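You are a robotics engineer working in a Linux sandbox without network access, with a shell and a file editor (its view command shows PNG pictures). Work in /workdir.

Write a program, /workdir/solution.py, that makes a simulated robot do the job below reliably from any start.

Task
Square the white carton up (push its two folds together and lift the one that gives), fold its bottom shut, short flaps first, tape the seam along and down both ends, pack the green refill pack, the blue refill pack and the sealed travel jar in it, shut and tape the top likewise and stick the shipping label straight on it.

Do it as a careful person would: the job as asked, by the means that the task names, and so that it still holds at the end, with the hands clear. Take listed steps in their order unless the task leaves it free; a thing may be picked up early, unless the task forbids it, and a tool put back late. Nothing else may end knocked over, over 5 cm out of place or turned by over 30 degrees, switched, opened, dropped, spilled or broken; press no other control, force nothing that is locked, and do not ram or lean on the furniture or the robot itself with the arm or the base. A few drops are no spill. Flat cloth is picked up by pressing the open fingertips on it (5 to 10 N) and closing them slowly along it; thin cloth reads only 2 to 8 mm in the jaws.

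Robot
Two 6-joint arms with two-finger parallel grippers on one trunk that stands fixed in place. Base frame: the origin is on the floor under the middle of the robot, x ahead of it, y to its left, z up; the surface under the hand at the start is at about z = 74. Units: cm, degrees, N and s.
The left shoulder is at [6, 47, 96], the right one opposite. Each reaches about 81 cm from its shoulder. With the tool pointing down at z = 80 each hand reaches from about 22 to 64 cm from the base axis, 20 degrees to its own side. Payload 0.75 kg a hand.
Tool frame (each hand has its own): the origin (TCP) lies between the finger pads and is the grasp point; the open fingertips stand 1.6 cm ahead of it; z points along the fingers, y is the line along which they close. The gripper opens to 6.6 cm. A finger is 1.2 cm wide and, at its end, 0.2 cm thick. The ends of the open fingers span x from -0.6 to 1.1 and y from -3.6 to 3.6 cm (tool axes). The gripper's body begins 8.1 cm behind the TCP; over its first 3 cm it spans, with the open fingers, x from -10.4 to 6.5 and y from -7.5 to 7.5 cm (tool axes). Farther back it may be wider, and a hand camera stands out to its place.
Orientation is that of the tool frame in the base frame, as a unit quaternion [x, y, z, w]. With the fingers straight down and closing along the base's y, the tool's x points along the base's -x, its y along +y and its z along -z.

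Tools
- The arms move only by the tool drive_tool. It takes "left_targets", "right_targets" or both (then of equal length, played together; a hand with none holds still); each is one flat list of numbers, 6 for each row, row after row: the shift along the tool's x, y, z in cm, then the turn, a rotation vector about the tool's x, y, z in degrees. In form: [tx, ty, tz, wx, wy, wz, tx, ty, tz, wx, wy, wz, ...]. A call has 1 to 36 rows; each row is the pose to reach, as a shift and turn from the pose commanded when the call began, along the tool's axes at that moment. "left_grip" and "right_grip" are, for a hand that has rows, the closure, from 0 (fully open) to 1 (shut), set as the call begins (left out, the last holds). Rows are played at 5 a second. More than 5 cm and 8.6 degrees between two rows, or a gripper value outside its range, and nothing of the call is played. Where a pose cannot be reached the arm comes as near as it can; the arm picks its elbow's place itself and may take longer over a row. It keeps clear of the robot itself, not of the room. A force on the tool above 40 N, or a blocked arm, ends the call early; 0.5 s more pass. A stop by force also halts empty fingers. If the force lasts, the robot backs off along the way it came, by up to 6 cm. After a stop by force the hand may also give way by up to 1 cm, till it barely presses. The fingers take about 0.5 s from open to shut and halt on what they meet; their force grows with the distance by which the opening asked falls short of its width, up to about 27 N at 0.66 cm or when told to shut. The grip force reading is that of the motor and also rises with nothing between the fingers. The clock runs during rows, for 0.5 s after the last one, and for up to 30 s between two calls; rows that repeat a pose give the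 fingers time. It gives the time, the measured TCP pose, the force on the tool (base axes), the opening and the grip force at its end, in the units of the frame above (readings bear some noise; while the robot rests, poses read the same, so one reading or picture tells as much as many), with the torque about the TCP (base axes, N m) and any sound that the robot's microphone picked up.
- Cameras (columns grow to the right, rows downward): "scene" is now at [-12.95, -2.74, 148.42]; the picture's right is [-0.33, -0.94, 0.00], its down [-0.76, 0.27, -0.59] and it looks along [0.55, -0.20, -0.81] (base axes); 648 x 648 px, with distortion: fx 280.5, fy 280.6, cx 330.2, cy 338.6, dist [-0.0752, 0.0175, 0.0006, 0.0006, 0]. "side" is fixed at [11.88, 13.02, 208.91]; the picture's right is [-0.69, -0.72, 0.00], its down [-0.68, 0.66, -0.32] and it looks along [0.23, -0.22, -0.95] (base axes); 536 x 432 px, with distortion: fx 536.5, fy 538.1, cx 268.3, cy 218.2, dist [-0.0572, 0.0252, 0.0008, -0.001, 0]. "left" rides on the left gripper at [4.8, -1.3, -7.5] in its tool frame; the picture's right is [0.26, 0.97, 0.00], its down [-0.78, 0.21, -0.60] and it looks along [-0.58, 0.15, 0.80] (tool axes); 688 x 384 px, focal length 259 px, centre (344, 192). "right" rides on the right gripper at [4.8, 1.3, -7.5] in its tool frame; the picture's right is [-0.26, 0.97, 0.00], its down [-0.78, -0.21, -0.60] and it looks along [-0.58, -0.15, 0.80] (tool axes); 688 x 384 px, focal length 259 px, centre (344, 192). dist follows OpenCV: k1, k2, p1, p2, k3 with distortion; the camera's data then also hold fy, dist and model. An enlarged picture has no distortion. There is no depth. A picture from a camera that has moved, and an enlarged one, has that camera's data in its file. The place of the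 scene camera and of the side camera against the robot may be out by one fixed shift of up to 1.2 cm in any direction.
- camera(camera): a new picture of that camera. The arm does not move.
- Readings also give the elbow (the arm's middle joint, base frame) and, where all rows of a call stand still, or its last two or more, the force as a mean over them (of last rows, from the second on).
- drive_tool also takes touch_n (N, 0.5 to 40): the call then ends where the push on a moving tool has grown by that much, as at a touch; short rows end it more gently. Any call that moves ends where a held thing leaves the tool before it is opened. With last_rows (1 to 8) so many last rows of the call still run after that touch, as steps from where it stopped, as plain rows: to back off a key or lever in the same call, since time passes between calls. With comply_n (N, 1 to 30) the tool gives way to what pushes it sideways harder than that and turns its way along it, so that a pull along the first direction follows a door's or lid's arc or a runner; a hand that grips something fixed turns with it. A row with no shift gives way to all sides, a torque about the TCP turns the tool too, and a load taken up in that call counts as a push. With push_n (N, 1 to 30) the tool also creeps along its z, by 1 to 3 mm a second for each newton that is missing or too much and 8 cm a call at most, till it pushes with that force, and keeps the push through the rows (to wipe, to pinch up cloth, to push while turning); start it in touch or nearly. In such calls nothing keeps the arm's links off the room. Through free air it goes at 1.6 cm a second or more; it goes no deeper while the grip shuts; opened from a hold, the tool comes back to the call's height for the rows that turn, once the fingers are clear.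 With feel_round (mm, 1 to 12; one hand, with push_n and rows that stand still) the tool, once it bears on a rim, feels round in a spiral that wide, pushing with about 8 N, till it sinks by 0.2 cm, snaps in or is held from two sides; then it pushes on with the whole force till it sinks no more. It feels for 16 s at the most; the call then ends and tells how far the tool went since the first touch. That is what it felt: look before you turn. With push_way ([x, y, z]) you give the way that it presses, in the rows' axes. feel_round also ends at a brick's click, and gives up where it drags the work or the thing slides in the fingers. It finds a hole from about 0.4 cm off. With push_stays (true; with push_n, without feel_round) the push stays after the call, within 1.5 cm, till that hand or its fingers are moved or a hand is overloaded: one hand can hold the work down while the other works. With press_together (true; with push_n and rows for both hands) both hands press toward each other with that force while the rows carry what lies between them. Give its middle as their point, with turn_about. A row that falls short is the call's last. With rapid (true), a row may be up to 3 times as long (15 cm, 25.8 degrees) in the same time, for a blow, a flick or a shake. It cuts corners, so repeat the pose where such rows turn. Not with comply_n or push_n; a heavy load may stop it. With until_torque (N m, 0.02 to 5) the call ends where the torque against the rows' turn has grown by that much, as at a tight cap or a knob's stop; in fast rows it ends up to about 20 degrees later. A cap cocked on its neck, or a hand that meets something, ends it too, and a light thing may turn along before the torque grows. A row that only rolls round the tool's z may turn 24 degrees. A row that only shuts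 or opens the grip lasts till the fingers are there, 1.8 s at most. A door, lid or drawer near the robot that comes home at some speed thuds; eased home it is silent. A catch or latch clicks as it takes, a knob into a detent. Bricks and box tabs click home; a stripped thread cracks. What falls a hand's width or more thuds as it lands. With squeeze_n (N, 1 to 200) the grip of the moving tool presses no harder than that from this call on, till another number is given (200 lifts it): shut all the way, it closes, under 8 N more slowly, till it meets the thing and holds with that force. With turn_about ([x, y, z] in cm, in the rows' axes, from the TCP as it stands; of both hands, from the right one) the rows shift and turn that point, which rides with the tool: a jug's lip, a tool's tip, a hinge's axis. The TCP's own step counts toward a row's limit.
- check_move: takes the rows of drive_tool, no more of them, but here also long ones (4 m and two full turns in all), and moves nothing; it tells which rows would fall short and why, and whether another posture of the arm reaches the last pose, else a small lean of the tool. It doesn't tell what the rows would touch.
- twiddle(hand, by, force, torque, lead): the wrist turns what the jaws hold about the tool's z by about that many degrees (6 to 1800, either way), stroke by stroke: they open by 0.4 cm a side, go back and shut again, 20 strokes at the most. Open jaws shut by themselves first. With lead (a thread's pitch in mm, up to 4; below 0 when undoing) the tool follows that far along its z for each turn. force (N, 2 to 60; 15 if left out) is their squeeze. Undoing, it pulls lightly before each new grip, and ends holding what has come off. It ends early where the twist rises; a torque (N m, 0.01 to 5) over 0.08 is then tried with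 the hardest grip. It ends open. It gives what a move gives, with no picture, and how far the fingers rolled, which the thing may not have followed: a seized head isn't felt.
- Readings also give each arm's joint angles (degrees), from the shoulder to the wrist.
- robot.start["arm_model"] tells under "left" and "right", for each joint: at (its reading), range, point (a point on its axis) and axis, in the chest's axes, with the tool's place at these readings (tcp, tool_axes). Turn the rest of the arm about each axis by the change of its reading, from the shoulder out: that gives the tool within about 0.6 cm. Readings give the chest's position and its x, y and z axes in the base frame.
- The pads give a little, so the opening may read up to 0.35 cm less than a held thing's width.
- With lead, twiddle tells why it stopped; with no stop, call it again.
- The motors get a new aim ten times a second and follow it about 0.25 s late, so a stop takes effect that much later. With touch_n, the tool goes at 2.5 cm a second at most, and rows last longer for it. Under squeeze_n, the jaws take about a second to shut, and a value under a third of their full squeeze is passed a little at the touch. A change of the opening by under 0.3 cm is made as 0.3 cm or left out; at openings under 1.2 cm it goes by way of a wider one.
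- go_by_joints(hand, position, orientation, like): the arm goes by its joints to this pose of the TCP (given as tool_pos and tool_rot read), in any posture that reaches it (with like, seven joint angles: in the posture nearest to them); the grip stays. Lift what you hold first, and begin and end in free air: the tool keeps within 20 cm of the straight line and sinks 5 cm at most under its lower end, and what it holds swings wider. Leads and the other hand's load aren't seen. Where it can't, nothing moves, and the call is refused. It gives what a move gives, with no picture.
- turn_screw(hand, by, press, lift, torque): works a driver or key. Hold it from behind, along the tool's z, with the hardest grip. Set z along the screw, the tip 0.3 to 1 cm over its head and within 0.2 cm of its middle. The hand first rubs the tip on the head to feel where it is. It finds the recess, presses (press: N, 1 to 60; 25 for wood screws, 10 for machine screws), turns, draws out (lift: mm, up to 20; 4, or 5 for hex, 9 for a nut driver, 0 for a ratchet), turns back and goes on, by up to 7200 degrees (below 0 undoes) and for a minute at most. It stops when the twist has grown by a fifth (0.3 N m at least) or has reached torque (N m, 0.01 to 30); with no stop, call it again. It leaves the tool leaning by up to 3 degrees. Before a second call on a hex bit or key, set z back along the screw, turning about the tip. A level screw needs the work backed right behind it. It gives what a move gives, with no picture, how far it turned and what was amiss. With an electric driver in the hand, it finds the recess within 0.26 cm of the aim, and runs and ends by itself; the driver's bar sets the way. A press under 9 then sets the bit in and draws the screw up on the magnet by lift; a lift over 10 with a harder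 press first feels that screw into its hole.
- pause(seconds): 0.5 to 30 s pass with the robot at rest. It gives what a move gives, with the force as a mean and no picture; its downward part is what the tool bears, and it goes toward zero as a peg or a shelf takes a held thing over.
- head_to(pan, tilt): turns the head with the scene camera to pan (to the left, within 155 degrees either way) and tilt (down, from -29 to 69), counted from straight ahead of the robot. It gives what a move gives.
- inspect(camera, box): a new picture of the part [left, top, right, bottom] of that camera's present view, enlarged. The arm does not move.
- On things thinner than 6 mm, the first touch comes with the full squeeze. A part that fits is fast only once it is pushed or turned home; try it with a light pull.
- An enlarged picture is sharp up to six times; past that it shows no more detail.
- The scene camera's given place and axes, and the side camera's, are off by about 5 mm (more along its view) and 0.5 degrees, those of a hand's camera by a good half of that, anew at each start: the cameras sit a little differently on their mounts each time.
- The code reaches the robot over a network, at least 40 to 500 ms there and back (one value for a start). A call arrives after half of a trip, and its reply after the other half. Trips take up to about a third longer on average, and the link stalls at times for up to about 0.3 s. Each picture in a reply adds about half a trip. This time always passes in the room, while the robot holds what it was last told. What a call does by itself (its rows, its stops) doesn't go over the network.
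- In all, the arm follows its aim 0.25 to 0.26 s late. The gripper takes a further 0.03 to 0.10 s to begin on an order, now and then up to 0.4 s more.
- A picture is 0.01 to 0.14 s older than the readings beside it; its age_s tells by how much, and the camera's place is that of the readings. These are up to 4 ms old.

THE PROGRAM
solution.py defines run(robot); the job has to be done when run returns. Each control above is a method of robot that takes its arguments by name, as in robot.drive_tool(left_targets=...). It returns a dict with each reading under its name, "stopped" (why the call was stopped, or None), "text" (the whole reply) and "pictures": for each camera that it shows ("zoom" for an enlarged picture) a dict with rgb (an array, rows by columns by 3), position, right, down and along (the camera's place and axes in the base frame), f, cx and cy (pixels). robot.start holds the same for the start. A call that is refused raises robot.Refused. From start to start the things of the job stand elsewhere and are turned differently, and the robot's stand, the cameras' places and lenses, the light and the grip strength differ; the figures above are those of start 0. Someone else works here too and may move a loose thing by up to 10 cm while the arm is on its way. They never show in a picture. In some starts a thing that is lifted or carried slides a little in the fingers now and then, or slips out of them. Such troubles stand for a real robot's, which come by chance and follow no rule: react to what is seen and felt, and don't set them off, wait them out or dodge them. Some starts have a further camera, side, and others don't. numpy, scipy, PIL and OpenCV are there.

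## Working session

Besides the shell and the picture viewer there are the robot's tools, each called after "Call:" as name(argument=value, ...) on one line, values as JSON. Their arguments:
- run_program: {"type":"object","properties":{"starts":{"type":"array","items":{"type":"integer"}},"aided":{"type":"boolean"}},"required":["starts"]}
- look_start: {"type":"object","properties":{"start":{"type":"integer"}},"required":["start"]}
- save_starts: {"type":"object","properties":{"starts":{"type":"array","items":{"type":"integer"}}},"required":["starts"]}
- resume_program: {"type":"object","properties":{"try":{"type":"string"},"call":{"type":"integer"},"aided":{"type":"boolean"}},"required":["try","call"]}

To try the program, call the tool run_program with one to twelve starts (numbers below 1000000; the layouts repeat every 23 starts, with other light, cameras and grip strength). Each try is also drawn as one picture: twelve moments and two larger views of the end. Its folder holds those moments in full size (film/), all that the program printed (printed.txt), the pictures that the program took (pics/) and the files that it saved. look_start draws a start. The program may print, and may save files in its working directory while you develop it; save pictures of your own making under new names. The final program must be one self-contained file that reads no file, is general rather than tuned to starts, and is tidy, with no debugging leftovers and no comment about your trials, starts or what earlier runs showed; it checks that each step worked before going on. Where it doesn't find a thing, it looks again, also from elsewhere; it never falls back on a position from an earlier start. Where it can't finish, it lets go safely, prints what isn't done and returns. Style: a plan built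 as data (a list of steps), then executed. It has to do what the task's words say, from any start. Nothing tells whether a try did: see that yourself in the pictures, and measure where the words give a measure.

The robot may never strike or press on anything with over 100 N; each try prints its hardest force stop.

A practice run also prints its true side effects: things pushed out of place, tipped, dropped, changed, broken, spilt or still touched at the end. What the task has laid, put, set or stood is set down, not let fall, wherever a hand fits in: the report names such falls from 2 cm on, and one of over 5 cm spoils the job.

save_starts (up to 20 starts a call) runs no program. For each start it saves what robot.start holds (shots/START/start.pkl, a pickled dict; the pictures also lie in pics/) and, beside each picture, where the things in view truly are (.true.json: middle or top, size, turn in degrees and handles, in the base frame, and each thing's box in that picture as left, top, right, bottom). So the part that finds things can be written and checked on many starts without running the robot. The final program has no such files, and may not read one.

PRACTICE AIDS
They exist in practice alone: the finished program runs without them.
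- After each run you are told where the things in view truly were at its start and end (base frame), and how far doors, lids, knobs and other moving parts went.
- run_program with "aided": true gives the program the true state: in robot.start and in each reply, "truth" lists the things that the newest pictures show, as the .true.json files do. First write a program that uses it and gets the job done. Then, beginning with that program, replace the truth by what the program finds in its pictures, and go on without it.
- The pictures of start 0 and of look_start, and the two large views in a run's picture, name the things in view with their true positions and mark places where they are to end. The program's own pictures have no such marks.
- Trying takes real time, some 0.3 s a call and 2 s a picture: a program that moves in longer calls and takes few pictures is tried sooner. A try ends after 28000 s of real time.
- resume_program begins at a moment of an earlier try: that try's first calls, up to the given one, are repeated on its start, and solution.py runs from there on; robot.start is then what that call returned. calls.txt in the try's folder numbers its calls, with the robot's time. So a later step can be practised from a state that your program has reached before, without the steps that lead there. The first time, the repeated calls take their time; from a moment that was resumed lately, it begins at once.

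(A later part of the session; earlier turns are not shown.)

View /workdir/runs/163_start1255/film.png

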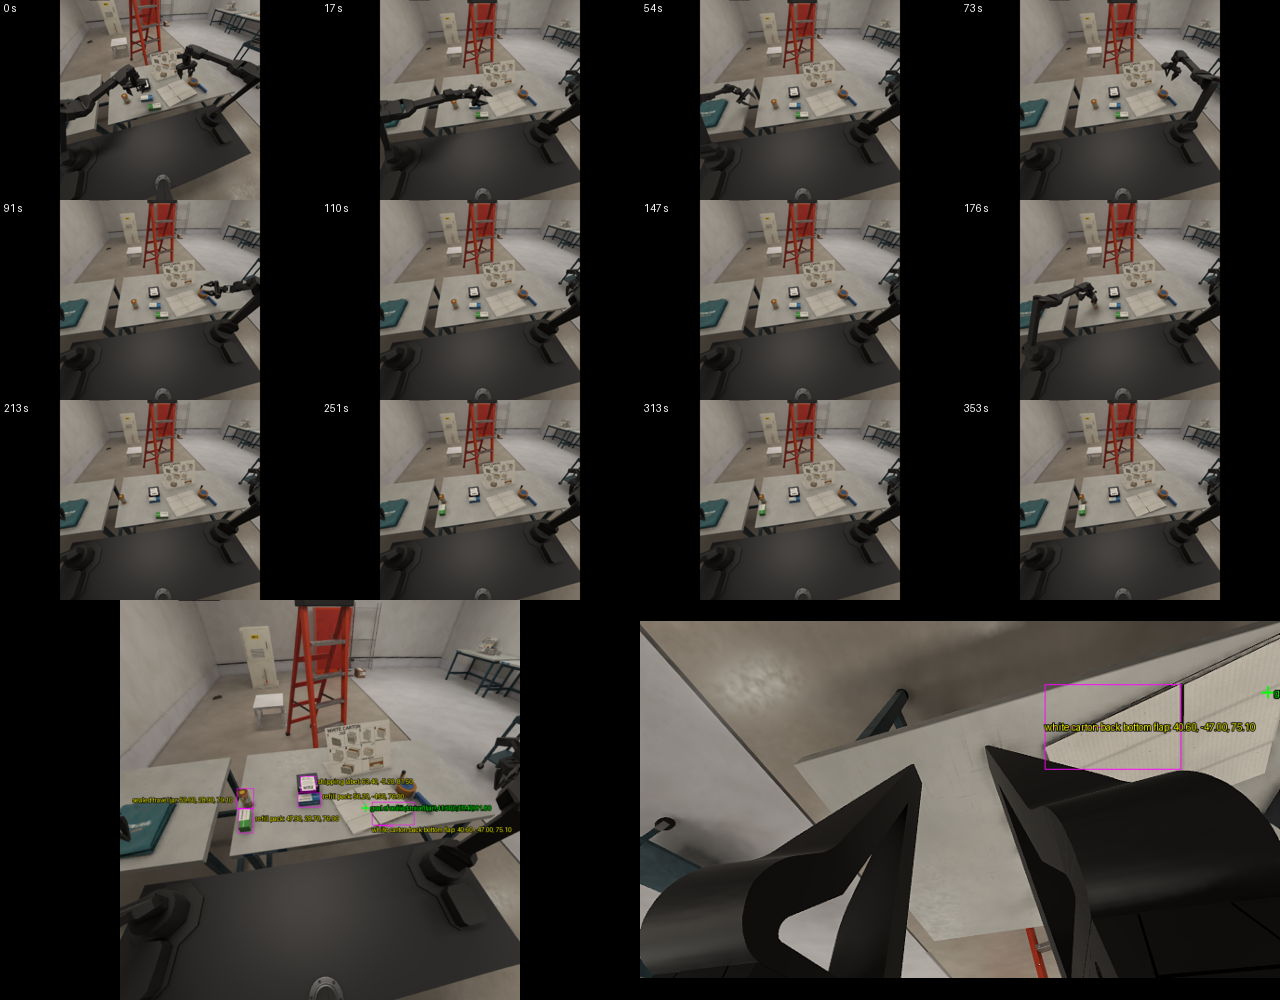

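```bash
cd /workdir; sed -n 1,420p src/f_job.py
```

```text
# ---------------------------------------------------------------- the job

class Job(Sight):
    """The steps of the job. `flat` is the frame of the lying carton, in the middle of the wall that it
    lies on; `top` is that of the standing one, in the middle of its upper end. In both, x runs along the
    long walls to the robot's right, y away from the robot and z up."""

    def __init__(self, robot):
        super().__init__(robot)
        self.left, self.right = self.driver.arms
        self.troubles = Trouble, robot.Refused, ValueError

    # ---- choosing places

    def clearance(self, poses, balls, skip=()):
        """The gap between a thing made of balls, at each pose, and the other things."""
        balls = placed(np.asarray(poses), balls)
        return np.min([box_gap(box, balls).min(-1) for box in [PLATFORM, *self.driver.boxes(skip)]], 0)

    def footing(self, poses, points):
        """How far inside the table's front edge these points of a thing stay."""
        return carry(np.asarray(poses), points)[..., 0].min(-1) - self.edge

    def station(self, places, merit, moves, wish, now=None, skip=(), enough=1.2):
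        """The place at which the arms have room for all moves, [(arm, ways)], as near as can be to a wish.

        merit(places) is the room that the carton itself has. If the place `now` has enough or nearly as much, it is kept.
        """
        def rated(places, floor):
            rating = merit(places)
            for arm, ways in moves:
                keep = rating > min(rating.max() - 6, floor)
                places, rating = places[keep], rating[keep]
                ways = places[:, None, None] @ np.asarray(ways)
                rating = np.minimum(rating, self.driver.merit(arm, ways, ['carton', *skip]).max(1))
            return places, np.minimum(rating, 2.5)

        places, rating = rated(places, -1)
        away = norm(spot(places) - spot(wish)) + 0.2 * norm(turn_of(inverse(wish) @ places))
        best = np.argmax(rating - 0.04 * away)
        self.margin = rating[best]
        if now is not None and (rated(now[None], -1)[1][0] > min(rating[best] - 0.8, enough)
                                or strides(now, places[best], 1.6, 4) < 1):
            return now
        return places[best]

    def grid(self, z, ys, yaws):
        return np.array([level(x, y, z, yaw) for x, y, yaw in product(self.edge + np.arange(4, 21, 1.5), ys, yaws)])

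    def clear_away(self, arm, up=6):
        """Lift a hand off what it touches, and park it."""
        self.driver.nudge(arm, up * Z)
        self.driver.park(arm)

    def lift_off(self, arm):
        """Raise a hand that presses, whose command lies well below it, till it is free."""
        height, slack = arm.pose[2, 3], -spot(arm.lag) * (X + Y)
        for _ in range(6):
            if arm.pose[2, 3] < height + 0.8:
                self.driver.nudge(arm, slack + 1.5 * Z, step=1, rest=2)
                arm.sent, slack = arm.resting, 0 * Z

    def press(self, arm, force, toward=0 * Z):
        """Press down as hard as the arm can up to this force, and go on doing so; `toward` is in the carton's axes."""
        for share, move in (1, self.top[:3, :3] @ toward), (0.7, 0 * Z), (0.5, 0 * Z):
            if self.driver.nudge(arm, move, step=0.3, rest=8, push_stays=True, **arm.pushing(-Z, share * force)):
                return

    # ---- getting to know the place

    def survey(self):
        driver, calibration = self.driver, self.calibration
        driver.blocks = {'unseen': [(shift(45, -15, 78), vec(40, 70, 6.5)), (shift(78, -20, 87), vec(20, 40, 14))]}
        for arm in driver.arms:
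            driver.park(arm, OPEN)
        backdrop = self.eye.look(vec(50, -12, TABLE), 55)
        for arm in driver.arms:
            lags = []
            for pose in calibration.poses(arm, backdrop, 8):
                driver.travel(arm, pose)
                calibration.sight(arm)
                lags.append(arm.joints(arm.read) - arm.joints(arm.sent))
            arm.sag[1:3] = np.mean(lags, 0)[1:3]
            driver.park(arm)
        calibration.solve()
        if len(calibration.sightings) < 16 or np.median(norm(calibration.misses(calibration.errors))) > 0.2:
            raise Trouble('the fingertips were not seen well enough')
        self.see_all()
        for arm in driver.arms:
            ways = [[tool((x, y, TABLE + z), -Z, Y) for z in (5, -1)]
                    for x in self.edge + np.arange(6, 25, 2) for y in np.arange(-30 + 35 * (arm is self.left), 40, 3)]
            above, below = driver.choose(arm, ways, gap=0)
            driver.travel(arm, above, 0)
            driver.line(arm, shift(-3 * Z) @ above)
            if not driver.line(arm, shift(-1.5 * Z) @ below, step=0.3, touch_n=8):
                if abs(carry(arm.pose, TIP)[2] - TABLE) < 1:
                    calibration.touches.append((arm, arm.read))
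            self.clear_away(arm)
        calibration.solve()
        self.see_all()

    # ---- the goods

    def hover(self, arm, name, grasp):
        """Bring the open hand over one of the goods, so far back that its camera sees it; tells whether it does."""
        above = shift(8 * Z) @ self.goods[name] @ grasp
        back = unit(above[:3, 0] * (X + Y)) * np.clip(spot(inverse(above) @ self.goods[name])[0] - 1, 0, 4)
        ways = [[shift(share * back) @ above] for share in (1, 0.5, 0)]
        self.driver.travel(arm, self.driver.choose(arm, ways, ample=1.8)[0], OPEN)
        return self.see_item_from(arm, name)

    def take(self, arm, name, grasp):
        """Pick one of the goods up; tells whether it is in the hand."""
        driver = self.driver
        if not self.hover(arm, name, grasp):
            return False
        pose = self.goods[name] @ grasp
        driver.line(arm, [shift(6 * Z) @ pose, shift(2.2 * Z) @ pose], step=1.5)
        driver.settle(arm, shift(2.2 * Z) @ pose)
        driver.nudge(arm, -2.4 * Z, step=1)
        if abs(driver.grip(arm, 0) - 2 * GOODS[name][1] + 0.15) < 0.5:
            self.hold = inverse(arm.pose) @ self.goods[name]
            if driver.nudge(arm, 4 * Z, step=1):
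                del driver.blocks[name]
                arm.thing, arm.load = name, placed(self.hold, box_balls(GOODS[name]))
                return True
        driver.line(arm, shift(4 * Z) @ arm.aim, OPEN, step=1)
        return False

    def let_go(self, arm):
        """Begin to rise while the jaws still hold, as the hand shifts aside when its joints turn round."""
        self.driver.nudge(arm, (1 - spot(arm.lag)[2]) * Z, step=0.5)
        self.driver.grip(arm, OPEN)
        arm.unload()
        self.driver.nudge(arm, 4 * Z, step=1)

    def set_down(self, arm, place):
        """Stand the held one of the goods on the table."""
        driver, goal = self.driver, place @ inverse(self.hold)
        driver.travel(arm, shift(3 * Z) @ goal, upright=True, step=3)
        driver.line(arm, shift(-0.7 * Z) @ goal, step=0.6)
        self.set_item(arm.thing, place)
        self.let_go(arm)
        driver.nudge(arm, 3.5 * Z)

    def move_item(self, arm, name, spots):
        """Set one of the goods down on the first of these spots that suits the arm."""
        driver, start = self.driver, self.goods[name]
        grasps = holds(name)
        merit = driver.merit(arm, np.stack(np.broadcast_arrays(start @ grasps, spots[:, None] @ grasps), 2), [name])
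        merit = np.minimum(merit, self.clearance(spots, box_balls(GOODS[name]), [name])[:, None] - 0.6)
        for k, g in zip(*np.unravel_index(np.argsort(-np.minimum(merit, 2.4).round(), None, 'stable'), merit.shape)):
            if merit[k, g] < 0:
                return False
            if arm.passes(shift(6 * Z) @ start @ grasps[g], shift(6 * Z) @ spots[k] @ grasps[g]):
                break
        if self.take(arm, name, grasps[g]):
            self.set_down(arm, spots[k])
            if self.hover(arm, name, grasps[g]):
                return True
        driver.park(arm)
        self.see_item(name)
        return True

    def spots(self, name, xs, ys, yaws):
        return np.array([level(x, y, TABLE + GOODS[name][2], yaw) for y, x, yaw in product(ys, xs, yaws)])

    def aside(self, name, pose):
        """Whether one of the goods leaves room for the carton and the left hand; the tall jar has to stand far back."""
        x, y, _ = carry(pose, corners(GOODS[name])).min(0)
        return y > np.interp(x - self.edge, (15, 27), (22, 10)) and (name != 'jar' or x > self.edge + 20)

    def stow(self, name):
        """Stand one of the goods at the left."""
        spots = self.spots(name, np.arange(60, self.edge + 5, -1.5), np.arange(min(self.side_edge - 6, 38), 12, -2), (0, 180))
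        spots = spots[[self.aside(name, place) for place in spots]]
        handy = self.driver.merit(self.left, (spots[:, None] @ packing_holds(name))[:, :, None], [name]).max(1) > 1
        return self.move_item(self.left, name, np.concatenate([spots[handy], spots[~handy]]))

    def clear_goods(self):
        """Get the goods out of the way of the carton and the left hand."""
        for _ in range(9):
            waiting = [name for name, pose in self.goods.items() if not self.aside(name, pose)]
            waiting.sort(key=lambda name: -self.goods[name][1, 3])
            if not waiting:
                return self.driver.park(self.left)
            if not any(self.stow(name) for name in waiting):
                self.driver.park(self.left)
                xs = np.arange(45, self.edge + 7.5, -2.5)
                self.move_item(self.right, waiting[0], self.spots(waiting[0], xs, (8, 5, 2, -1), range(0, 360, 45)))
                self.driver.park(self.right)
        raise Trouble('the goods could not be moved out of the way')

    # ---- squaring the carton up

    def squaring_place(self):
        def merit(places):
            return np.minimum(self.clearance(places, np.r_[tube_balls((2, 45, 90)), placed(shift(-1.5 * X), tube_balls((115, 135)))], ['carton']),
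                              self.footing(places, [(-END, -2, 0), (28, -2, 0)]))

        return self.station(self.grid(TABLE, np.arange(-30, -3), [heading(self.flat)]), merit, [
            (self.left, STOP), (self.right, [[at_fold(27.5, 0.8), at_fold(13, 15)]]),
            (self.right, either([astride_fold(a) for a in (30, 90, 135)])), (self.right, either([DRAG])),
            (self.right, LIPS[:, None] @ [shift(0, 0, z) for z in (-6, 0)])], self.flat, self.flat)

    def clear_gun(self):
        """Draw the tape gun to the right if it leaves too little room for the carton."""
        self.see_gun()
        gun, places, margins = self.gun, [shift(-away * Y) @ self.gun for away in (0, 8, 16, 24) if away < 17 or self.gun[1, 3] > -48], []
        for place in places:
            self.set_gun(place)
            self.squaring_place()
            margins.append(min(self.margin, 0.4) - 0.15 * len(margins))
            if self.margin > 0.3:
                break
        self.set_gun(gun)
        self.drag_gun(places[np.argmax(margins)])

    def drag_flat(self):
        """Draw the flat carton to where both hands reach its folds."""
        driver, arm = self.driver, self.right
        for _ in range(5):
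            self.see_lying()
            start, goal = self.flat, self.squaring_place()
            if goal is start:
                return
            if self.left.pose[2, 3] < TABLE + 10:
                self.clear_away(self.left)
            vias = between(start, goal, 0.5), shift((spot(goal) - spot(start)) * X) @ start
            ways = [[between(a, b, s) for a, b in ((start, via), (via, goal)) for s in np.linspace(0, 1, 5)] for via in vias]
            way = np.array(max(ways, key=lambda way: min(2, self.clearance(way[2:], tube_balls([2]), ['carton']).min())))
            way = driver.choose(arm, either(way @ DRAG), ['carton'])
            driver.travel(arm, shift(5 * Z) @ way[0], OPEN)
            if not self.see_lying():
                driver.line(arm, way[0], step=0.8)
                driver.line(arm, way, step=1, push_n=7)
                driver.settle(arm, way[-1], 0.5, X + Y, push_n=7)
                driver.nudge(arm, 8 * Z)
                self.flat = goal
        raise Trouble('the flat carton could not be drawn into reach')

    def feel_table(self, arm, pose):
        """Touch the table at this pose; tells by how much the hand stands higher than it should there."""
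        self.driver.line(arm, shift(1.2 * Z) @ pose, step=1.5)
        self.driver.line(arm, shift(-1.4 * Z) @ pose, step=0.3, touch_n=7)
        return np.clip(arm.pose[2, 3] - pose[2, 3], -0.5, 0.5)

    def open_folds(self, height):
        """Push the two folds together and lift the right one, which the fingertips meet at this height."""
        driver, left, right = self.driver, self.left, self.right
        _, stop, back = driver.choose(left, self.flat @ STOP, ['carton'], 0)
        driver.travel(left, back, 0)
        driver.travel(right, self.flat @ at_fold(28, 4), 0)
        if self.see_lying((6, 6, 15)):
            return
        self.feel_table(left, stop)
        for way in 0 * X, 2.6 * self.flat[:3, 0]:
            driver.nudge(left, way, step=0.3, rest=4, push_stays=True, **left.pushing(-Z, 5))
        flat = self.flat @ shift(0, 0, self.feel_table(right, self.flat @ at_fold(27.5, 0.6)))
        driver.settle(right, flat @ at_fold(27.2, height), 0.1, Z)
        flat = shift(spot(right.lag) * Z) @ flat
        way = flat @ [at_fold(x, z) for x, z in ((27, height), (23.5, height), (22.5, 4.5), (22, 6), (21, 10))]
        driver.line(right, way[1:], step=0.5)
        if norm(carry(right.pose, TIP) - carry(left.pose, TIP)) < 36.6:
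            arc = flat @ [at_fold(9.3 + 15 * cos(a), 15 * sin(a)) for a in (40, 55, 70, 82)]
            driver.line(right, arc, step=0.8, touch_n=22)
            driver.line(right, [*arc[-2::-1], flat @ at_fold(26, 8), flat @ at_fold(30, 9)], step=1.5)
            self.shear = 25
        else:
            driver.line(right, [way[2], flat @ at_fold(25, 2), flat @ at_fold(28.5, 2)], step=0.8)
        self.see_lying((4, 4, 10), 24)

    def bend_over(self):
        """Push the walls on as far as they go, pressing down on them to keep the carton from sliding."""
        driver, left, right = self.driver, self.left, self.right
        flat, first = self.flat, self.shear
        keys = flat @ [astride_fold(a) for a in (first, 90, 135)]
        roll = inverse(keys[0]) @ driver.choose(right, either(keys), ['carton'])[0]

        def arc(angles, above):
            return flat @ shift(-1.2, 0, above) @ [astride_fold(a) for a in angles] @ roll

        driver.travel(right, flat @ shift(2.5, 0, 4.5) @ astride_fold(first) @ roll, OPEN)
        driver.line(right, flat @ shift(1.5, 0, 0.3) @ astride_fold(first) @ roll, step=1)
        driver.line(right, arc(np.linspace(first, max(first, 100), 7), 0.3), step=0.8)
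        driver.line(right, right.aim, rest=6, push_stays=True, **right.pushing(-Z, 10))
        if carry(left.pose, TIP)[2] < TABLE + 3:
            driver.line(left, shift(3 * Z - 5 * flat[:3, 0]) @ left.aim)
            driver.park(left)
        way = arc(np.linspace(max(first, 100), 135, 5), 0)
        driver.line(right, shift(spot(right.aim) - spot(way[0])) @ way[1:], step=0.6, rest=8, **right.pushing(-Z, 10))
        driver.line(right, [*arc((125, 110, 95), 1.5), *arc([85], 7)], step=1)
        self.shear = 85
        self.see_lying((6, 6, 25), 50)

    def square_up(self):
        """Open the flat carton, and bend its walls so far past the square that they spring back to it."""
        for height in (0.8, 0.95, 0.65, 0.8, 1.05, 0.7, 0.8, 0.9):
            if self.shear < 15:
                self.drag_flat()
                self.open_folds(height)
            if self.shear >= 15:
                self.bend_over()
            if self.shear > 76:
                return
        raise Trouble('the carton does not stay square')

    def stand_up(self):
        """Take the upper bottom flap and stand the carton on its top flaps."""
        driver, arm = self.driver, self.right
        self.see_lying()
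        middle = self.flat @ shift(SIDE * cos(self.shear), 0, SIDE + CARD / 2)
        lips, hanging = (shift(SIDE * cos(self.shear), 0, -SIDE - CARD / 2) @ way[:, None] for way in (LIPS, HANGING_LIPS))
        upright = shift(-WALL * Z) @ spin(X, -90)
        handy = np.argsort(-np.minimum(driver.merit(arm, middle @ lips, ['carton']), 1), kind='stable')[:6]
        goal = self.closing_place(ON_FLAPS, [(arm, [shift(z * Z) @ upright for z in (0, 7)] @ hanging[handy])])
        end = goal @ upright
        keys = [middle, shift(12 * Z) @ middle, shift(10 * Z) @ between(middle, end, 0.5)]
        before, *way = driver.choose(arm, np.hstack([middle @ lips @ shift(0, 0, -6), keys @ lips, shift(6 * Z) @ end @ hanging]), ['carton'])
        driver.travel(arm, before, 5.5)
        if self.see_lying():
            raise Trouble('the carton has moved')
        driver.line(arm, way[0], step=1.5)
        driver.grip(arm, 0)
        del driver.blocks['carton']
        driver.line(arm, way[1:], step=1.5, turn=5, rest=3)
        self.flaps, self.shear = np.zeros(4), 85
        self.set_standing(goal)
        driver.nudge(arm, -6 * Z, step=0.7)
        driver.grip(arm, 4.5)
        driver.line(arm, arm.aim @ shift(0, 0, -7))
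        self.see_standing()
        if self.quality < 0.4:
            self.tell_stance()
        if not self.stands:
            raise Trouble('the carton does not stand')

    # ---- folding an end shut

    def standing_room(self, places):
        footing = self.footing(places, corners((END, SIDE, 0)))
        return np.minimum(self.clearance(places, box_balls((END, SIDE, 13.6), (0, 0, -6)), ['carton']) - 1,
                          1 + np.maximum(footing, 0.35 * footing))

    def standing_place(self, z, moves, y, **options):
        places = self.grid(z, np.arange(-22, 7, 1.5), range(-120, -59, 5))
        return self.station(places, self.standing_room, moves, level(self.edge + 11, y, z, -90), **options)

    def set_right(self, place, has_moved):
        """Slide the standing carton till place(now) keeps it where it is."""
        for _ in range(3):
            goal = place(self.top)
            if goal is self.top:
                return
            self.slide_carton(goal, has_moved)

    def closing_place(self, z, moves=(), now=None):
        taping = [[gun_at(*key) for key in TAPING] + [spin(Z, -4) @ gun_at(*TAPING[-2])]] @ gun_hold(PITCH)
        return self.standing_place(z, [
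            (self.left, [shift(0, 0, 0), shift(0, -0.7, -0.75 * SINK)] @ SEAM[:, [0, -1]]), (self.right, taping),
            (self.left, NEAR_FLAP[:, [0, -1]]),
            (self.left, short_flap(-1)[:, [0, -1]]), (self.right, short_flap(1)[:, [0, -1]]),
            (self.right, far_flap(self.spread)[:, [0, -1]]), (self.left, LEFT_STOP[:, [0, -1]]), *moves], -13, now=now, skip=['gun'])

    def fold_short_flaps(self):
        """Fold each against the other hand and pinch it to its wall; so held, the carton is set right."""
        driver, left, right = self.driver, self.left, self.right
        goal = self.closing_place(self.top[2, 3])
        for _ in range(5):
            ways = {}
            for arm, flare in zip(driver.arms, FLAP * np.maximum(-sin(self.flaps), 0)):
                own = short_flap(-arm.side, flare)
                ways[arm] = driver.choose(arm, np.hstack([self.top @ own, goal @ own[:, [-1, -2, 0]]]), ['carton'])
                driver.travel(arm, ways[arm][0], OPEN)
            if self.see_standing(give=(12, 12, 0, 0)):
                continue
            driver.line(left, [ways[left][1], self.top @ shift(1.7, 0, -4) @ inverse(self.top) @ ways[left][1]], step=1.2)
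            for arm in right, left:
                driver.line(arm, ways[arm][1:7], step=0.9)
                driver.line(arm, ways[arm][7], 0.3, step=0.9, rest=5)
            driver.lines({arm: shift(0.8 * Z) @ way[7:9] for arm, way in ways.items()}, step=1, turn=3)
            driver.lines({arm: arm.lag @ way[8] for arm, way in ways.items()}, step=1, rest=3)
            driver.lines({arm: [way[9], shift(13 * Z) @ way[9]] for arm, way in ways.items()},
                         dict.fromkeys(ways, OPEN), step=1.5)
            self.flaps[:2], self.shear, self.top = 100, 90, goal
            self.see_standing((8, 8, 25), (105, 105, 15, 0))
            if self.flaps[:2].min() > 89:
                return
        raise Trouble('the short flaps do not stay shut')

    def slanted_way(self, ways, sink=0):
        """The flattest of the left hand's ways that keeps its camera off the robot, with its command sunk so far."""
        ways = self.top @ ways
        room = self.driver.room(self.left, shift(-sink * Z) @ ways[:, -1], gap=0)[:, :len(BODY)].min(1)
        merit = np.minimum(room, 0.8) + np.minimum(self.left.ease(ways).min(1) + 1.3, 0)
        return ways[np.argmax(merit > merit.max() - 0.2)]

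    def stand_firm(self):
        """Push the left hand on by as much as it has given way to the carton's near wall."""
        for _ in range(3):
            yielded = -SIDE - 0.5 - carry(inverse(self.top) @ self.left.pose, TIP)[1]
            if yielded > 0.4:
                self.driver.nudge(self.left, min(yielded, 1.5) * self.top[:3, 1], step=0.6)

    def fold_far_flap(self):
        """Fold it against the left hand, and hold it down."""
        driver, left, right = self.driver, self.left, self.right
        for _ in range(3):
            far = driver.choose(right, self.top @ far_flap(self.spread), ['carton'])
            driver.travel(left, self.top @ NEAR_FLAP[0, 0], 0)
            driver.travel(right, far[0], OPEN)
            if not self.follow_standing():
                break
        stop = self.top @ NEAR_STOP[[0] * (len(far) - 6) + [0, 1, 2, 3, 4]]
        driver.lines({left: stop[:-2], right: far[1:-2]}, step=0.9)
        for k in -2, -1:
            self.stand_firm()
            driver.lines({left: left.aim @ inverse(stop[k - 1]) @ stop[k], right: far[k]}, step=0.9)
        self.press(right, 12, -0.6 * Y)
        driver.line(left, self.top @ NEAR_FLAP[0, 0])
```

```bash
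cd /workdir; cat src/b_arm.py
```

```text
# ---------------------------------------------------------------- arms

UPPER, BEND, FORE, HAND = 30.594, 11.31, 30.0, 19.97
JOINT_LOW = vec(-175, -104, 2, -175, 8, -175)
JOINT_HIGH = vec(175, 70, 178, 175, 126, 175)
REACH = 59.0
FLANGE = frame(HAND * X, X, Y)
TIP, OPEN = vec(0.35, 0, 1.6), 6.6
PLATFORM = (shift(-15, 0, 78), vec(30, 70, 5.3))
BODY = [PLATFORM, (shift(-15, 0, 78), vec(31.2, 70, 4.4)), (shift(-15, 0, 115), vec(6, 6, 40)),
        *[(shift(6, y, 88), vec(6.5, 6.5, 10)) for y in (-47, 47)]]
FINGER_BALLS = [(0.3, 0.2, 1.0, 0.6), (0, 0.5, -1.2, 1.3), (0, 1.0, -4.6, 2.6)]
BODY_BALLS = [(0, y, -8.9, 2.6) for y in (-5.5, -2, 2, 5.5)] + [
    (-0.4, 0, -12, 3), (-5, 0, -12.5, 1.8), (-8.2, 0, -12.4, 3.1), (0, 0, -16, 3.6), (0, 0, -20, 4)]


def tool(tip, z, y):
    """The pose with the middle of the fingertips at `tip`, pointing along z, closing along y."""
    return frame(tip, z, y) @ shift(-TIP)


def slanted(tip, swing, dip):
    """The hand pointing along y, swung toward x and dipped; its jaws are level, its big camera below."""
    return shift(tip) @ spin(Z, -swing) @ spin(X, -dip) @ tool(0 * Z, Y, X)


def rolled(way, angle):
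    """The same way with the hand rolled about its fingertips."""
    return np.asarray(way) @ spin(Z, angle, TIP)


def either(way, swings=(0,)):
    """A way with both rolls of the hand, and swung about the upright through the fingertips."""
    ways = [[spin(Z, swing, carry(pose, TIP)) @ pose for pose in way] for swing in swings]
    return np.array([rolled(way, roll) for way in ways for roll in (0, 180)])


class Arm:
    """One arm, always in the posture with the elbow up and the wrist bent forward."""

    def __init__(self, name):
        self.name = name
        self.side = 1 if name == 'left' else -1
        self.shoulder = vec(6, 47 * self.side, 96)
        self.zero = np.zeros(9)            # errors of the joint readings, then of the mount
        self.sag = np.zeros(6)             # by how much the joints stay off their command
        self.thing = None                  # the name of what the hand holds
        self.load = np.zeros((0, 4))       # balls around it, in tool axes
        self.read = self.sent = None       # measured and commanded pose, as the motors have them
        self.gap, self.force, self.adrift = OPEN, 0 * Z, False

    def chain(self, q):
        """The elbow's place and the tool's pose at these joint angles."""
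        q = np.moveaxis(q, -1, 0)
        elbow = shift(self.shoulder) @ spin(Z, q[0]) @ spin(Y, q[1] + BEND) @ shift(UPPER * Z)
        wrist = elbow @ spin(Y, q[2] - BEND - 90) @ shift(FORE * X)
        return spot(elbow), wrist @ spin(X, q[3]) @ spin(Y, q[4]) @ spin(X, q[5]) @ FLANGE

    def wrist(self, pose):
        return spot(pose) - HAND * pose[..., :3, 2] - self.shoulder

    def joints(self, pose):
        pose = np.asarray(pose)
        x, y, z = np.moveaxis(self.wrist(pose), -1, 0)
        fold = (x * x + y * y + z * z - UPPER ** 2 - FORE ** 2) / (2 * UPPER * FORE)
        fold = np.degrees(np.arccos(np.clip(fold, -1, 1)))
        lift = atan(np.hypot(x, y), z) - atan(FORE * sin(fold), UPPER + FORE * cos(fold))
        m = spin(Y, 90 - lift - fold) @ spin(Z, -atan(y, x)) @ pose @ inverse(FLANGE)
        return np.stack([atan(y, x), lift - BEND, fold + BEND, atan(m[..., 1, 0], -m[..., 2, 0]),
                         np.degrees(np.arccos(np.clip(m[..., 0, 0], -1, 1))),
                         atan(m[..., 0, 1], m[..., 0, 2])], -1)

    def true(self, read, zero=None):
        zero = self.zero if zero is None else zero
        return shift(zero[6:]) @ self.chain(self.joints(read) + zero[:6])[1]

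    def to_send(self, pose):
        return self.chain(self.joints(shift(-self.zero[6:]) @ pose) - self.zero[:6] - self.sag)[1]

    @property
    def pose(self):
        return self.true(self.read)

    @property
    def aim(self):
        return self.true(self.sent, self.zero + np.r_[self.sag, 0, 0, 0])

    @property
    def resting(self):
        """The command under which the free arm comes to rest where it is now."""
        return self.chain(self.joints(self.read) - self.sag)[1]

    @property
    def lag(self):
        """The shift that makes up for how far the hand trails its command."""
        return shift(spot(self.aim) - spot(self.pose))

    def unload(self):
        self.thing, self.load = None, self.load[:0]

    def pushing(self, way, force):
        """The options of a move that keeps pushing this way."""
        return dict(push_n=force, push_way=(unit(way) @ self.aim[:3, :3]).tolist())

    def ease(self, poses):
        """How far inside its reach and joint limits (4 degrees to the cm) the arm is at each pose."""
        poses = np.asarray(poses)
        q = self.joints(poses)
        limits = np.minimum(q - JOINT_LOW, JOINT_HIGH - q).min(-1) / 4
        return np.minimum(limits, REACH - norm(self.wrist(poses)))

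    def drawn_in(self, poses):
        """Poses that lie a little out of reach, moved toward the shoulder."""
        poses = np.array(poses)
        wrists = self.wrist(poses)
        poses[:, :3, 3] -= unit(wrists) * np.clip(norm(wrists) - REACH - 1, 0, 2)[:, None]
        return poses

    def passes(self, a, b):
        """Whether the arm can go straight from one pose to the other."""
        poses = np.array([between(a, b, share) for share in np.linspace(0, 1, 12)])
        return self.ease(poses).min() > 0 and np.abs(np.diff(self.joints(poses), axis=0)).max() < 40

    def balls(self, poses, gap=None, loaded=True):
        """Balls around the fingers, the hand, its load and the forearm."""
        poses = np.asarray(poses)
        gap = self.gap if gap is None else gap
        own = np.array([(x, s * (y + gap / 2), z, r) for x, y, z, r in FINGER_BALLS for s in (-1, 1)]
                       + BODY_BALLS + [(5.1, -1.3 * self.side, -7.6, 1.6)] + list(self.load) * loaded)
        hand = carry(poses, own[:, :3])
        wrist = (self.wrist(poses) + self.shoulder)[..., None, :]
        elbow = self.chain(self.joints(poses))[0][..., None, :]
        places = np.concatenate([hand, wrist + (elbow - wrist) * np.linspace(0.2, 1, 5)[:, None]], -2)
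        radii = np.broadcast_to(np.r_[own[:, 3], [4.0] * 5][:, None], places.shape[:-1] + (1,))
        return np.concatenate([places, radii], -1)


def ball_gap(these, those):
    """The least gap between two sets of balls."""
    apart = norm(these[..., :, None, :3] - those[..., None, :, :3])
    return (apart - these[..., :, None, 3] - those[..., None, :, 3]).min((-1, -2))


class Driver:
    """Moves the two arms along lines, and through free air around the things on the table."""

    def __init__(self, robot):
        self.robot = robot
        self.left, self.right = self.arms = Arm('left'), Arm('right')
        self.blocks = {}                   # name -> boxes that the arms keep clear of
        self.heard = ''
        self.note(robot.start)
        for arm in self.arms:
            arm.sent, arm.adrift = arm.read, True

    def other(self, arm):
        return self.right if arm is self.left else self.left

    def note(self, reply):
        self.reply = reply
        self.heard += ' '.join(line for line in reply.get('text', '').split('\n') if 'heard' in line)
        for arm in self.arms:
            arm.read = shift(reply[arm.name + '_tool_pos'])
            arm.read[:3, :3] = Rotation.from_quat(reply[arm.name + '_tool_rot']).as_matrix()
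            arm.gap = reply[arm.name + '_width']
            arm.force = np.array(reply[arm.name + '_contact_force'])

    def play(self, paths, gaps=None, **options):
        """Play rows of poses, {arm: poses}; tells whether they all ran."""
        count = max(map(len, paths.values()))
        paths = {arm: arm.drawn_in(list(path) + [path[-1]] * (count - len(path))) for arm, path in paths.items()}
        for arm, path in paths.items():
            if arm.ease(path).min() < -1.2:
                raise Trouble(f'the {arm.name} arm cannot reach far enough')
            paths[arm] = arm.to_send(path)
        for arm, gap in (gaps or {}).items():
            options[arm.name + '_grip'] = float(np.clip(1 - gap / OPEN, 0, 1))
        for first in range(0, count, 36):
            for arm, path in paths.items():
                rows = inverse(arm.sent) @ path[first:first + 36]
                options[arm.name + '_targets'] = np.hstack([spot(rows), turn_of(rows)]).ravel().tolist()
            self.note(self.robot.drive_tool(**options))
            short = bool(self.reply['stopped']) or 'out of reach' in self.reply['text']
            for arm, path in paths.items():
                arm.sent = arm.resting if short else path[first:first + 36][-1]
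                if 'push_n' in options and not short:
                    way = arm.sent[:3, :3] @ options.get('push_way', Z)
                    crept = shift(way * (0.4 - spot(arm.lag) @ way))
                    arm.sent, paths[arm] = crept @ arm.sent, crept @ path
                arm.adrift |= short or 'push_n' in options
            for arm in paths:
                if arm.thing and 'left the tool' in (self.reply['stopped'] or '') and arm.gap < 1.5:
                    raise Trouble(f'the {arm.thing} has slipped out of the hand')
            if short:
                return False
        return True

    def lines(self, ways, gaps=None, step=2.0, turn=6.0, rest=1, **options):
        """Move in straight lines through the poses of {arm: poses}, both arms in step."""
        ways = {arm: [arm.aim] + list(np.reshape(way, (-1, 4, 4))) for arm, way in ways.items()}
        paths = {arm: [] for arm in ways}
        for i in range(1, min(map(len, ways.values()))):
            count = 1 + int(max(strides(way[i - 1], way[i], step, turn) for way in ways.values()))
            for arm, way in ways.items():
                paths[arm] += [between(way[i - 1], way[i], (k + 1) / count) for k in range(count)]
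        return self.play({arm: path + path[-1:] * rest for arm, path in paths.items()}, gaps, **options)

    def line(self, arm, way, gap=None, **options):
        return self.lines({arm: way}, None if gap is None else {arm: gap}, **options)

    def nudge(self, arm, move, **options):
        return self.line(arm, shift(move) @ arm.aim, **options)

    def grip(self, arm, gap, squeeze=200):
        self.line(arm, arm.aim, gap, rest=3 if squeeze == 200 else 6, squeeze_n=squeeze)
        return arm.gap

    def settle(self, arm, goal, within=0.2, axes=(1, 1, 1), **options):
        """Take up the sag and the lag of the soft joints."""
        for _ in range(3):
            miss = (spot(goal) - spot(arm.pose)) * axes
            if norm(miss) < within or norm(miss) > 4.5:
                break
            self.nudge(arm, miss, **options)

    def boxes(self, skip):
        return [box for name, boxes in self.blocks.items() if name not in skip for box in boxes]

    def room(self, arm, poses, skip=(), gap=None, at_work=False):
        """The gaps between the arm, at each pose, and each thing that it must not touch.

        At work the fingers may touch the table, the hand may come close to it, and the other arm is left out.
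        """
        balls = arm.balls(poses, gap)
        gaps = [box_gap(box, balls).min(-1) - 1.5 for box in BODY]
        gaps += [box_gap(box, balls).min(-1) for box in self.boxes(skip)]
        gaps.append(((balls[..., 2] - balls[..., 3])[..., 6 * at_work:].min(-1) - TABLE) * (40 if at_work else 1))
        if not at_work:
            gaps.append(ball_gap(balls, self.other(arm).balls(self.other(arm).pose)) - 1)
        return np.stack(gaps, -1)

    def merit(self, arm, ways, skip=(), gap=OPEN):
        """The margin that the arm has all along each way of key poses."""
        ways = np.asarray(ways)
        merit = arm.ease(ways).min(-1)
        if ways.shape[-3] > 1:
            merit = np.where(np.abs(np.diff(arm.joints(ways), axis=-2)).max((-1, -2)) > 150, -20.0, merit)
        hopeful = np.argwhere(merit > -3)
        for part in np.array_split(hopeful, 1 + len(hopeful) // 500):
            part = tuple(part.T)
            merit[part] = np.minimum(merit[part], self.room(arm, ways[part], skip, gap, True).min((-1, -2)))
        return merit

    def choose(self, arm, ways, skip=(), gap=OPEN, ample=4):
        """The best of several ways to do one thing; of nearly equal ones, the first."""
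        merit = np.minimum(self.merit(arm, ways, skip, gap), ample)
        return np.asarray(ways)[np.argmax(merit > merit.max() - 0.5)]

    def route(self, arm, goal, gap, upright, margin, count):
        """Poses that lead clear of everything to the goal: the shortest way through a road map, or None."""
        rng = np.random.default_rng(0)
        ends = np.array([arm.aim, goal])
        near = np.minimum(self.room(arm, ends, gap=gap) - 0.3, margin)
        slope, limits = margin / 6, np.minimum(arm.ease(ends).min() - 0.2, -1)

        def leg(a, b):
            share = np.linspace(0, 1, 3 + int(np.abs(q[a] - q[b]).max() / 2.5))
            if upright:
                return np.array([between(nodes[a], nodes[b], s) for s in share])
            return arm.chain(q[a] + np.outer(share, q[b] - q[a]))[1]

        def free(poses):
            needs = [n + slope * (norm(spot(poses) - spot(end)) + norm(turn_of(inverse(end) @ poses)) / 8)[:, None]
                     for n, end in zip(near, ends)]
            clear = self.room(arm, poses, gap=gap) >= np.minimum(np.minimum(*needs), margin)
            return clear.all(1) & (arm.ease(poses) > limits)

        nodes = list(ends) + [shift(0, 0, up) @ end @ shift(0, 0, -back) for end in ends
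                              for up in (0, 5, 10, 16, 24) for back in (0, 6, 12) if up or back]
        first, last = arm.joints(ends)
        middles = [between(*ends, share) if upright or k % 2 else arm.chain(first + share * (last - first))[1]
                   for k, share in enumerate(rng.random(count))]
        nodes += [shift(rng.normal((-3, 4 * arm.side, 12), 9)) @ middle for middle in middles]
        nodes += [shift(rng.normal((0, 0, 1), 1) * reach) @ end @ screw(0 * Z, rng.normal(0, 0.3 if upright else 3, 3) * reach)
                  for end in ends for reach in np.linspace(1, 12, count // 3)]
        nodes = np.array(nodes)
        nodes = nodes[free(nodes) | (np.arange(len(nodes)) < 2)]
        q = arm.joints(nodes)
        cost = 2 + norm(spot(nodes)[:, None] - spot(nodes)) + 0.15 * norm(q[:, None] - q)
        legs = {}
        for _ in range(4 * count):
            before = dijkstra(cost, indices=0, return_predecessors=True)[1]
            if before[1] < 0:
                break
            way = [1]
            while way[0]:
                way.insert(0, before[way[0]])
            for a, b in zip(way, way[1:]):
                if (a, b) not in legs:
                    legs[a, b] = poses = leg(a, b)
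                    if not free(poses).all() or np.abs(np.diff(arm.joints(poses), axis=0)).max() > 40:
                        cost[a, b] = cost[b, a] = 0
                        break
            else:
                return np.concatenate([legs[pair] for pair in zip(way, way[1:])])
        return None

    def travel(self, arm, goal, gap=None, upright=False, step=4.0, turn=7.5):
        """Go through free air; `upright` keeps a load from being tipped on the way."""
        if arm.ease(goal) < -1:
            raise Trouble(f'the {arm.name} arm cannot reach far enough')
        if arm.adrift:
            arm.sent = arm.resting
        for margin, count in (2.5, 90), (1.3, 150), (0.4, 240):
            poses = self.route(arm, goal, max(arm.gap, gap or 0), upright, margin, count)
            if poses is not None:
                break
        else:
            raise Trouble(f'no free way for the {arm.name} arm')
        length = np.r_[0, np.cumsum([strides(a, b, step, turn) + 1e-6 for a, b in zip(poses, poses[1:])])]
        marks = np.interp(np.linspace(0, length[-1], 2 + int(length[-1]))[1:], length, np.arange(len(poses)))
        path = [between(poses[int(m)], poses[min(int(m) + 1, len(poses) - 1)], m % 1) for m in marks]
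        ran = self.play({arm: path + path[-1:]}, None if gap is None else {arm: gap})
        if not ran and (self.reply['stopped'] or strides(arm.pose, goal, 2, 5) > 1):
            raise Trouble(f'the {arm.name} arm was stopped on its way')
        if arm.adrift:
            self.note(self.robot.go_by_joints(
                hand=arm.name, position=spot(arm.sent).tolist(), like=self.reply[arm.name + '_joint angles'],
                orientation=Rotation.from_matrix(arm.sent[:3, :3]).as_quat().tolist()))
            arm.adrift = False

    def park(self, arm, gap=None):
        self.travel(arm, frame((22, 52 if arm is self.left else -70, 108), -Z, Y), gap)
```

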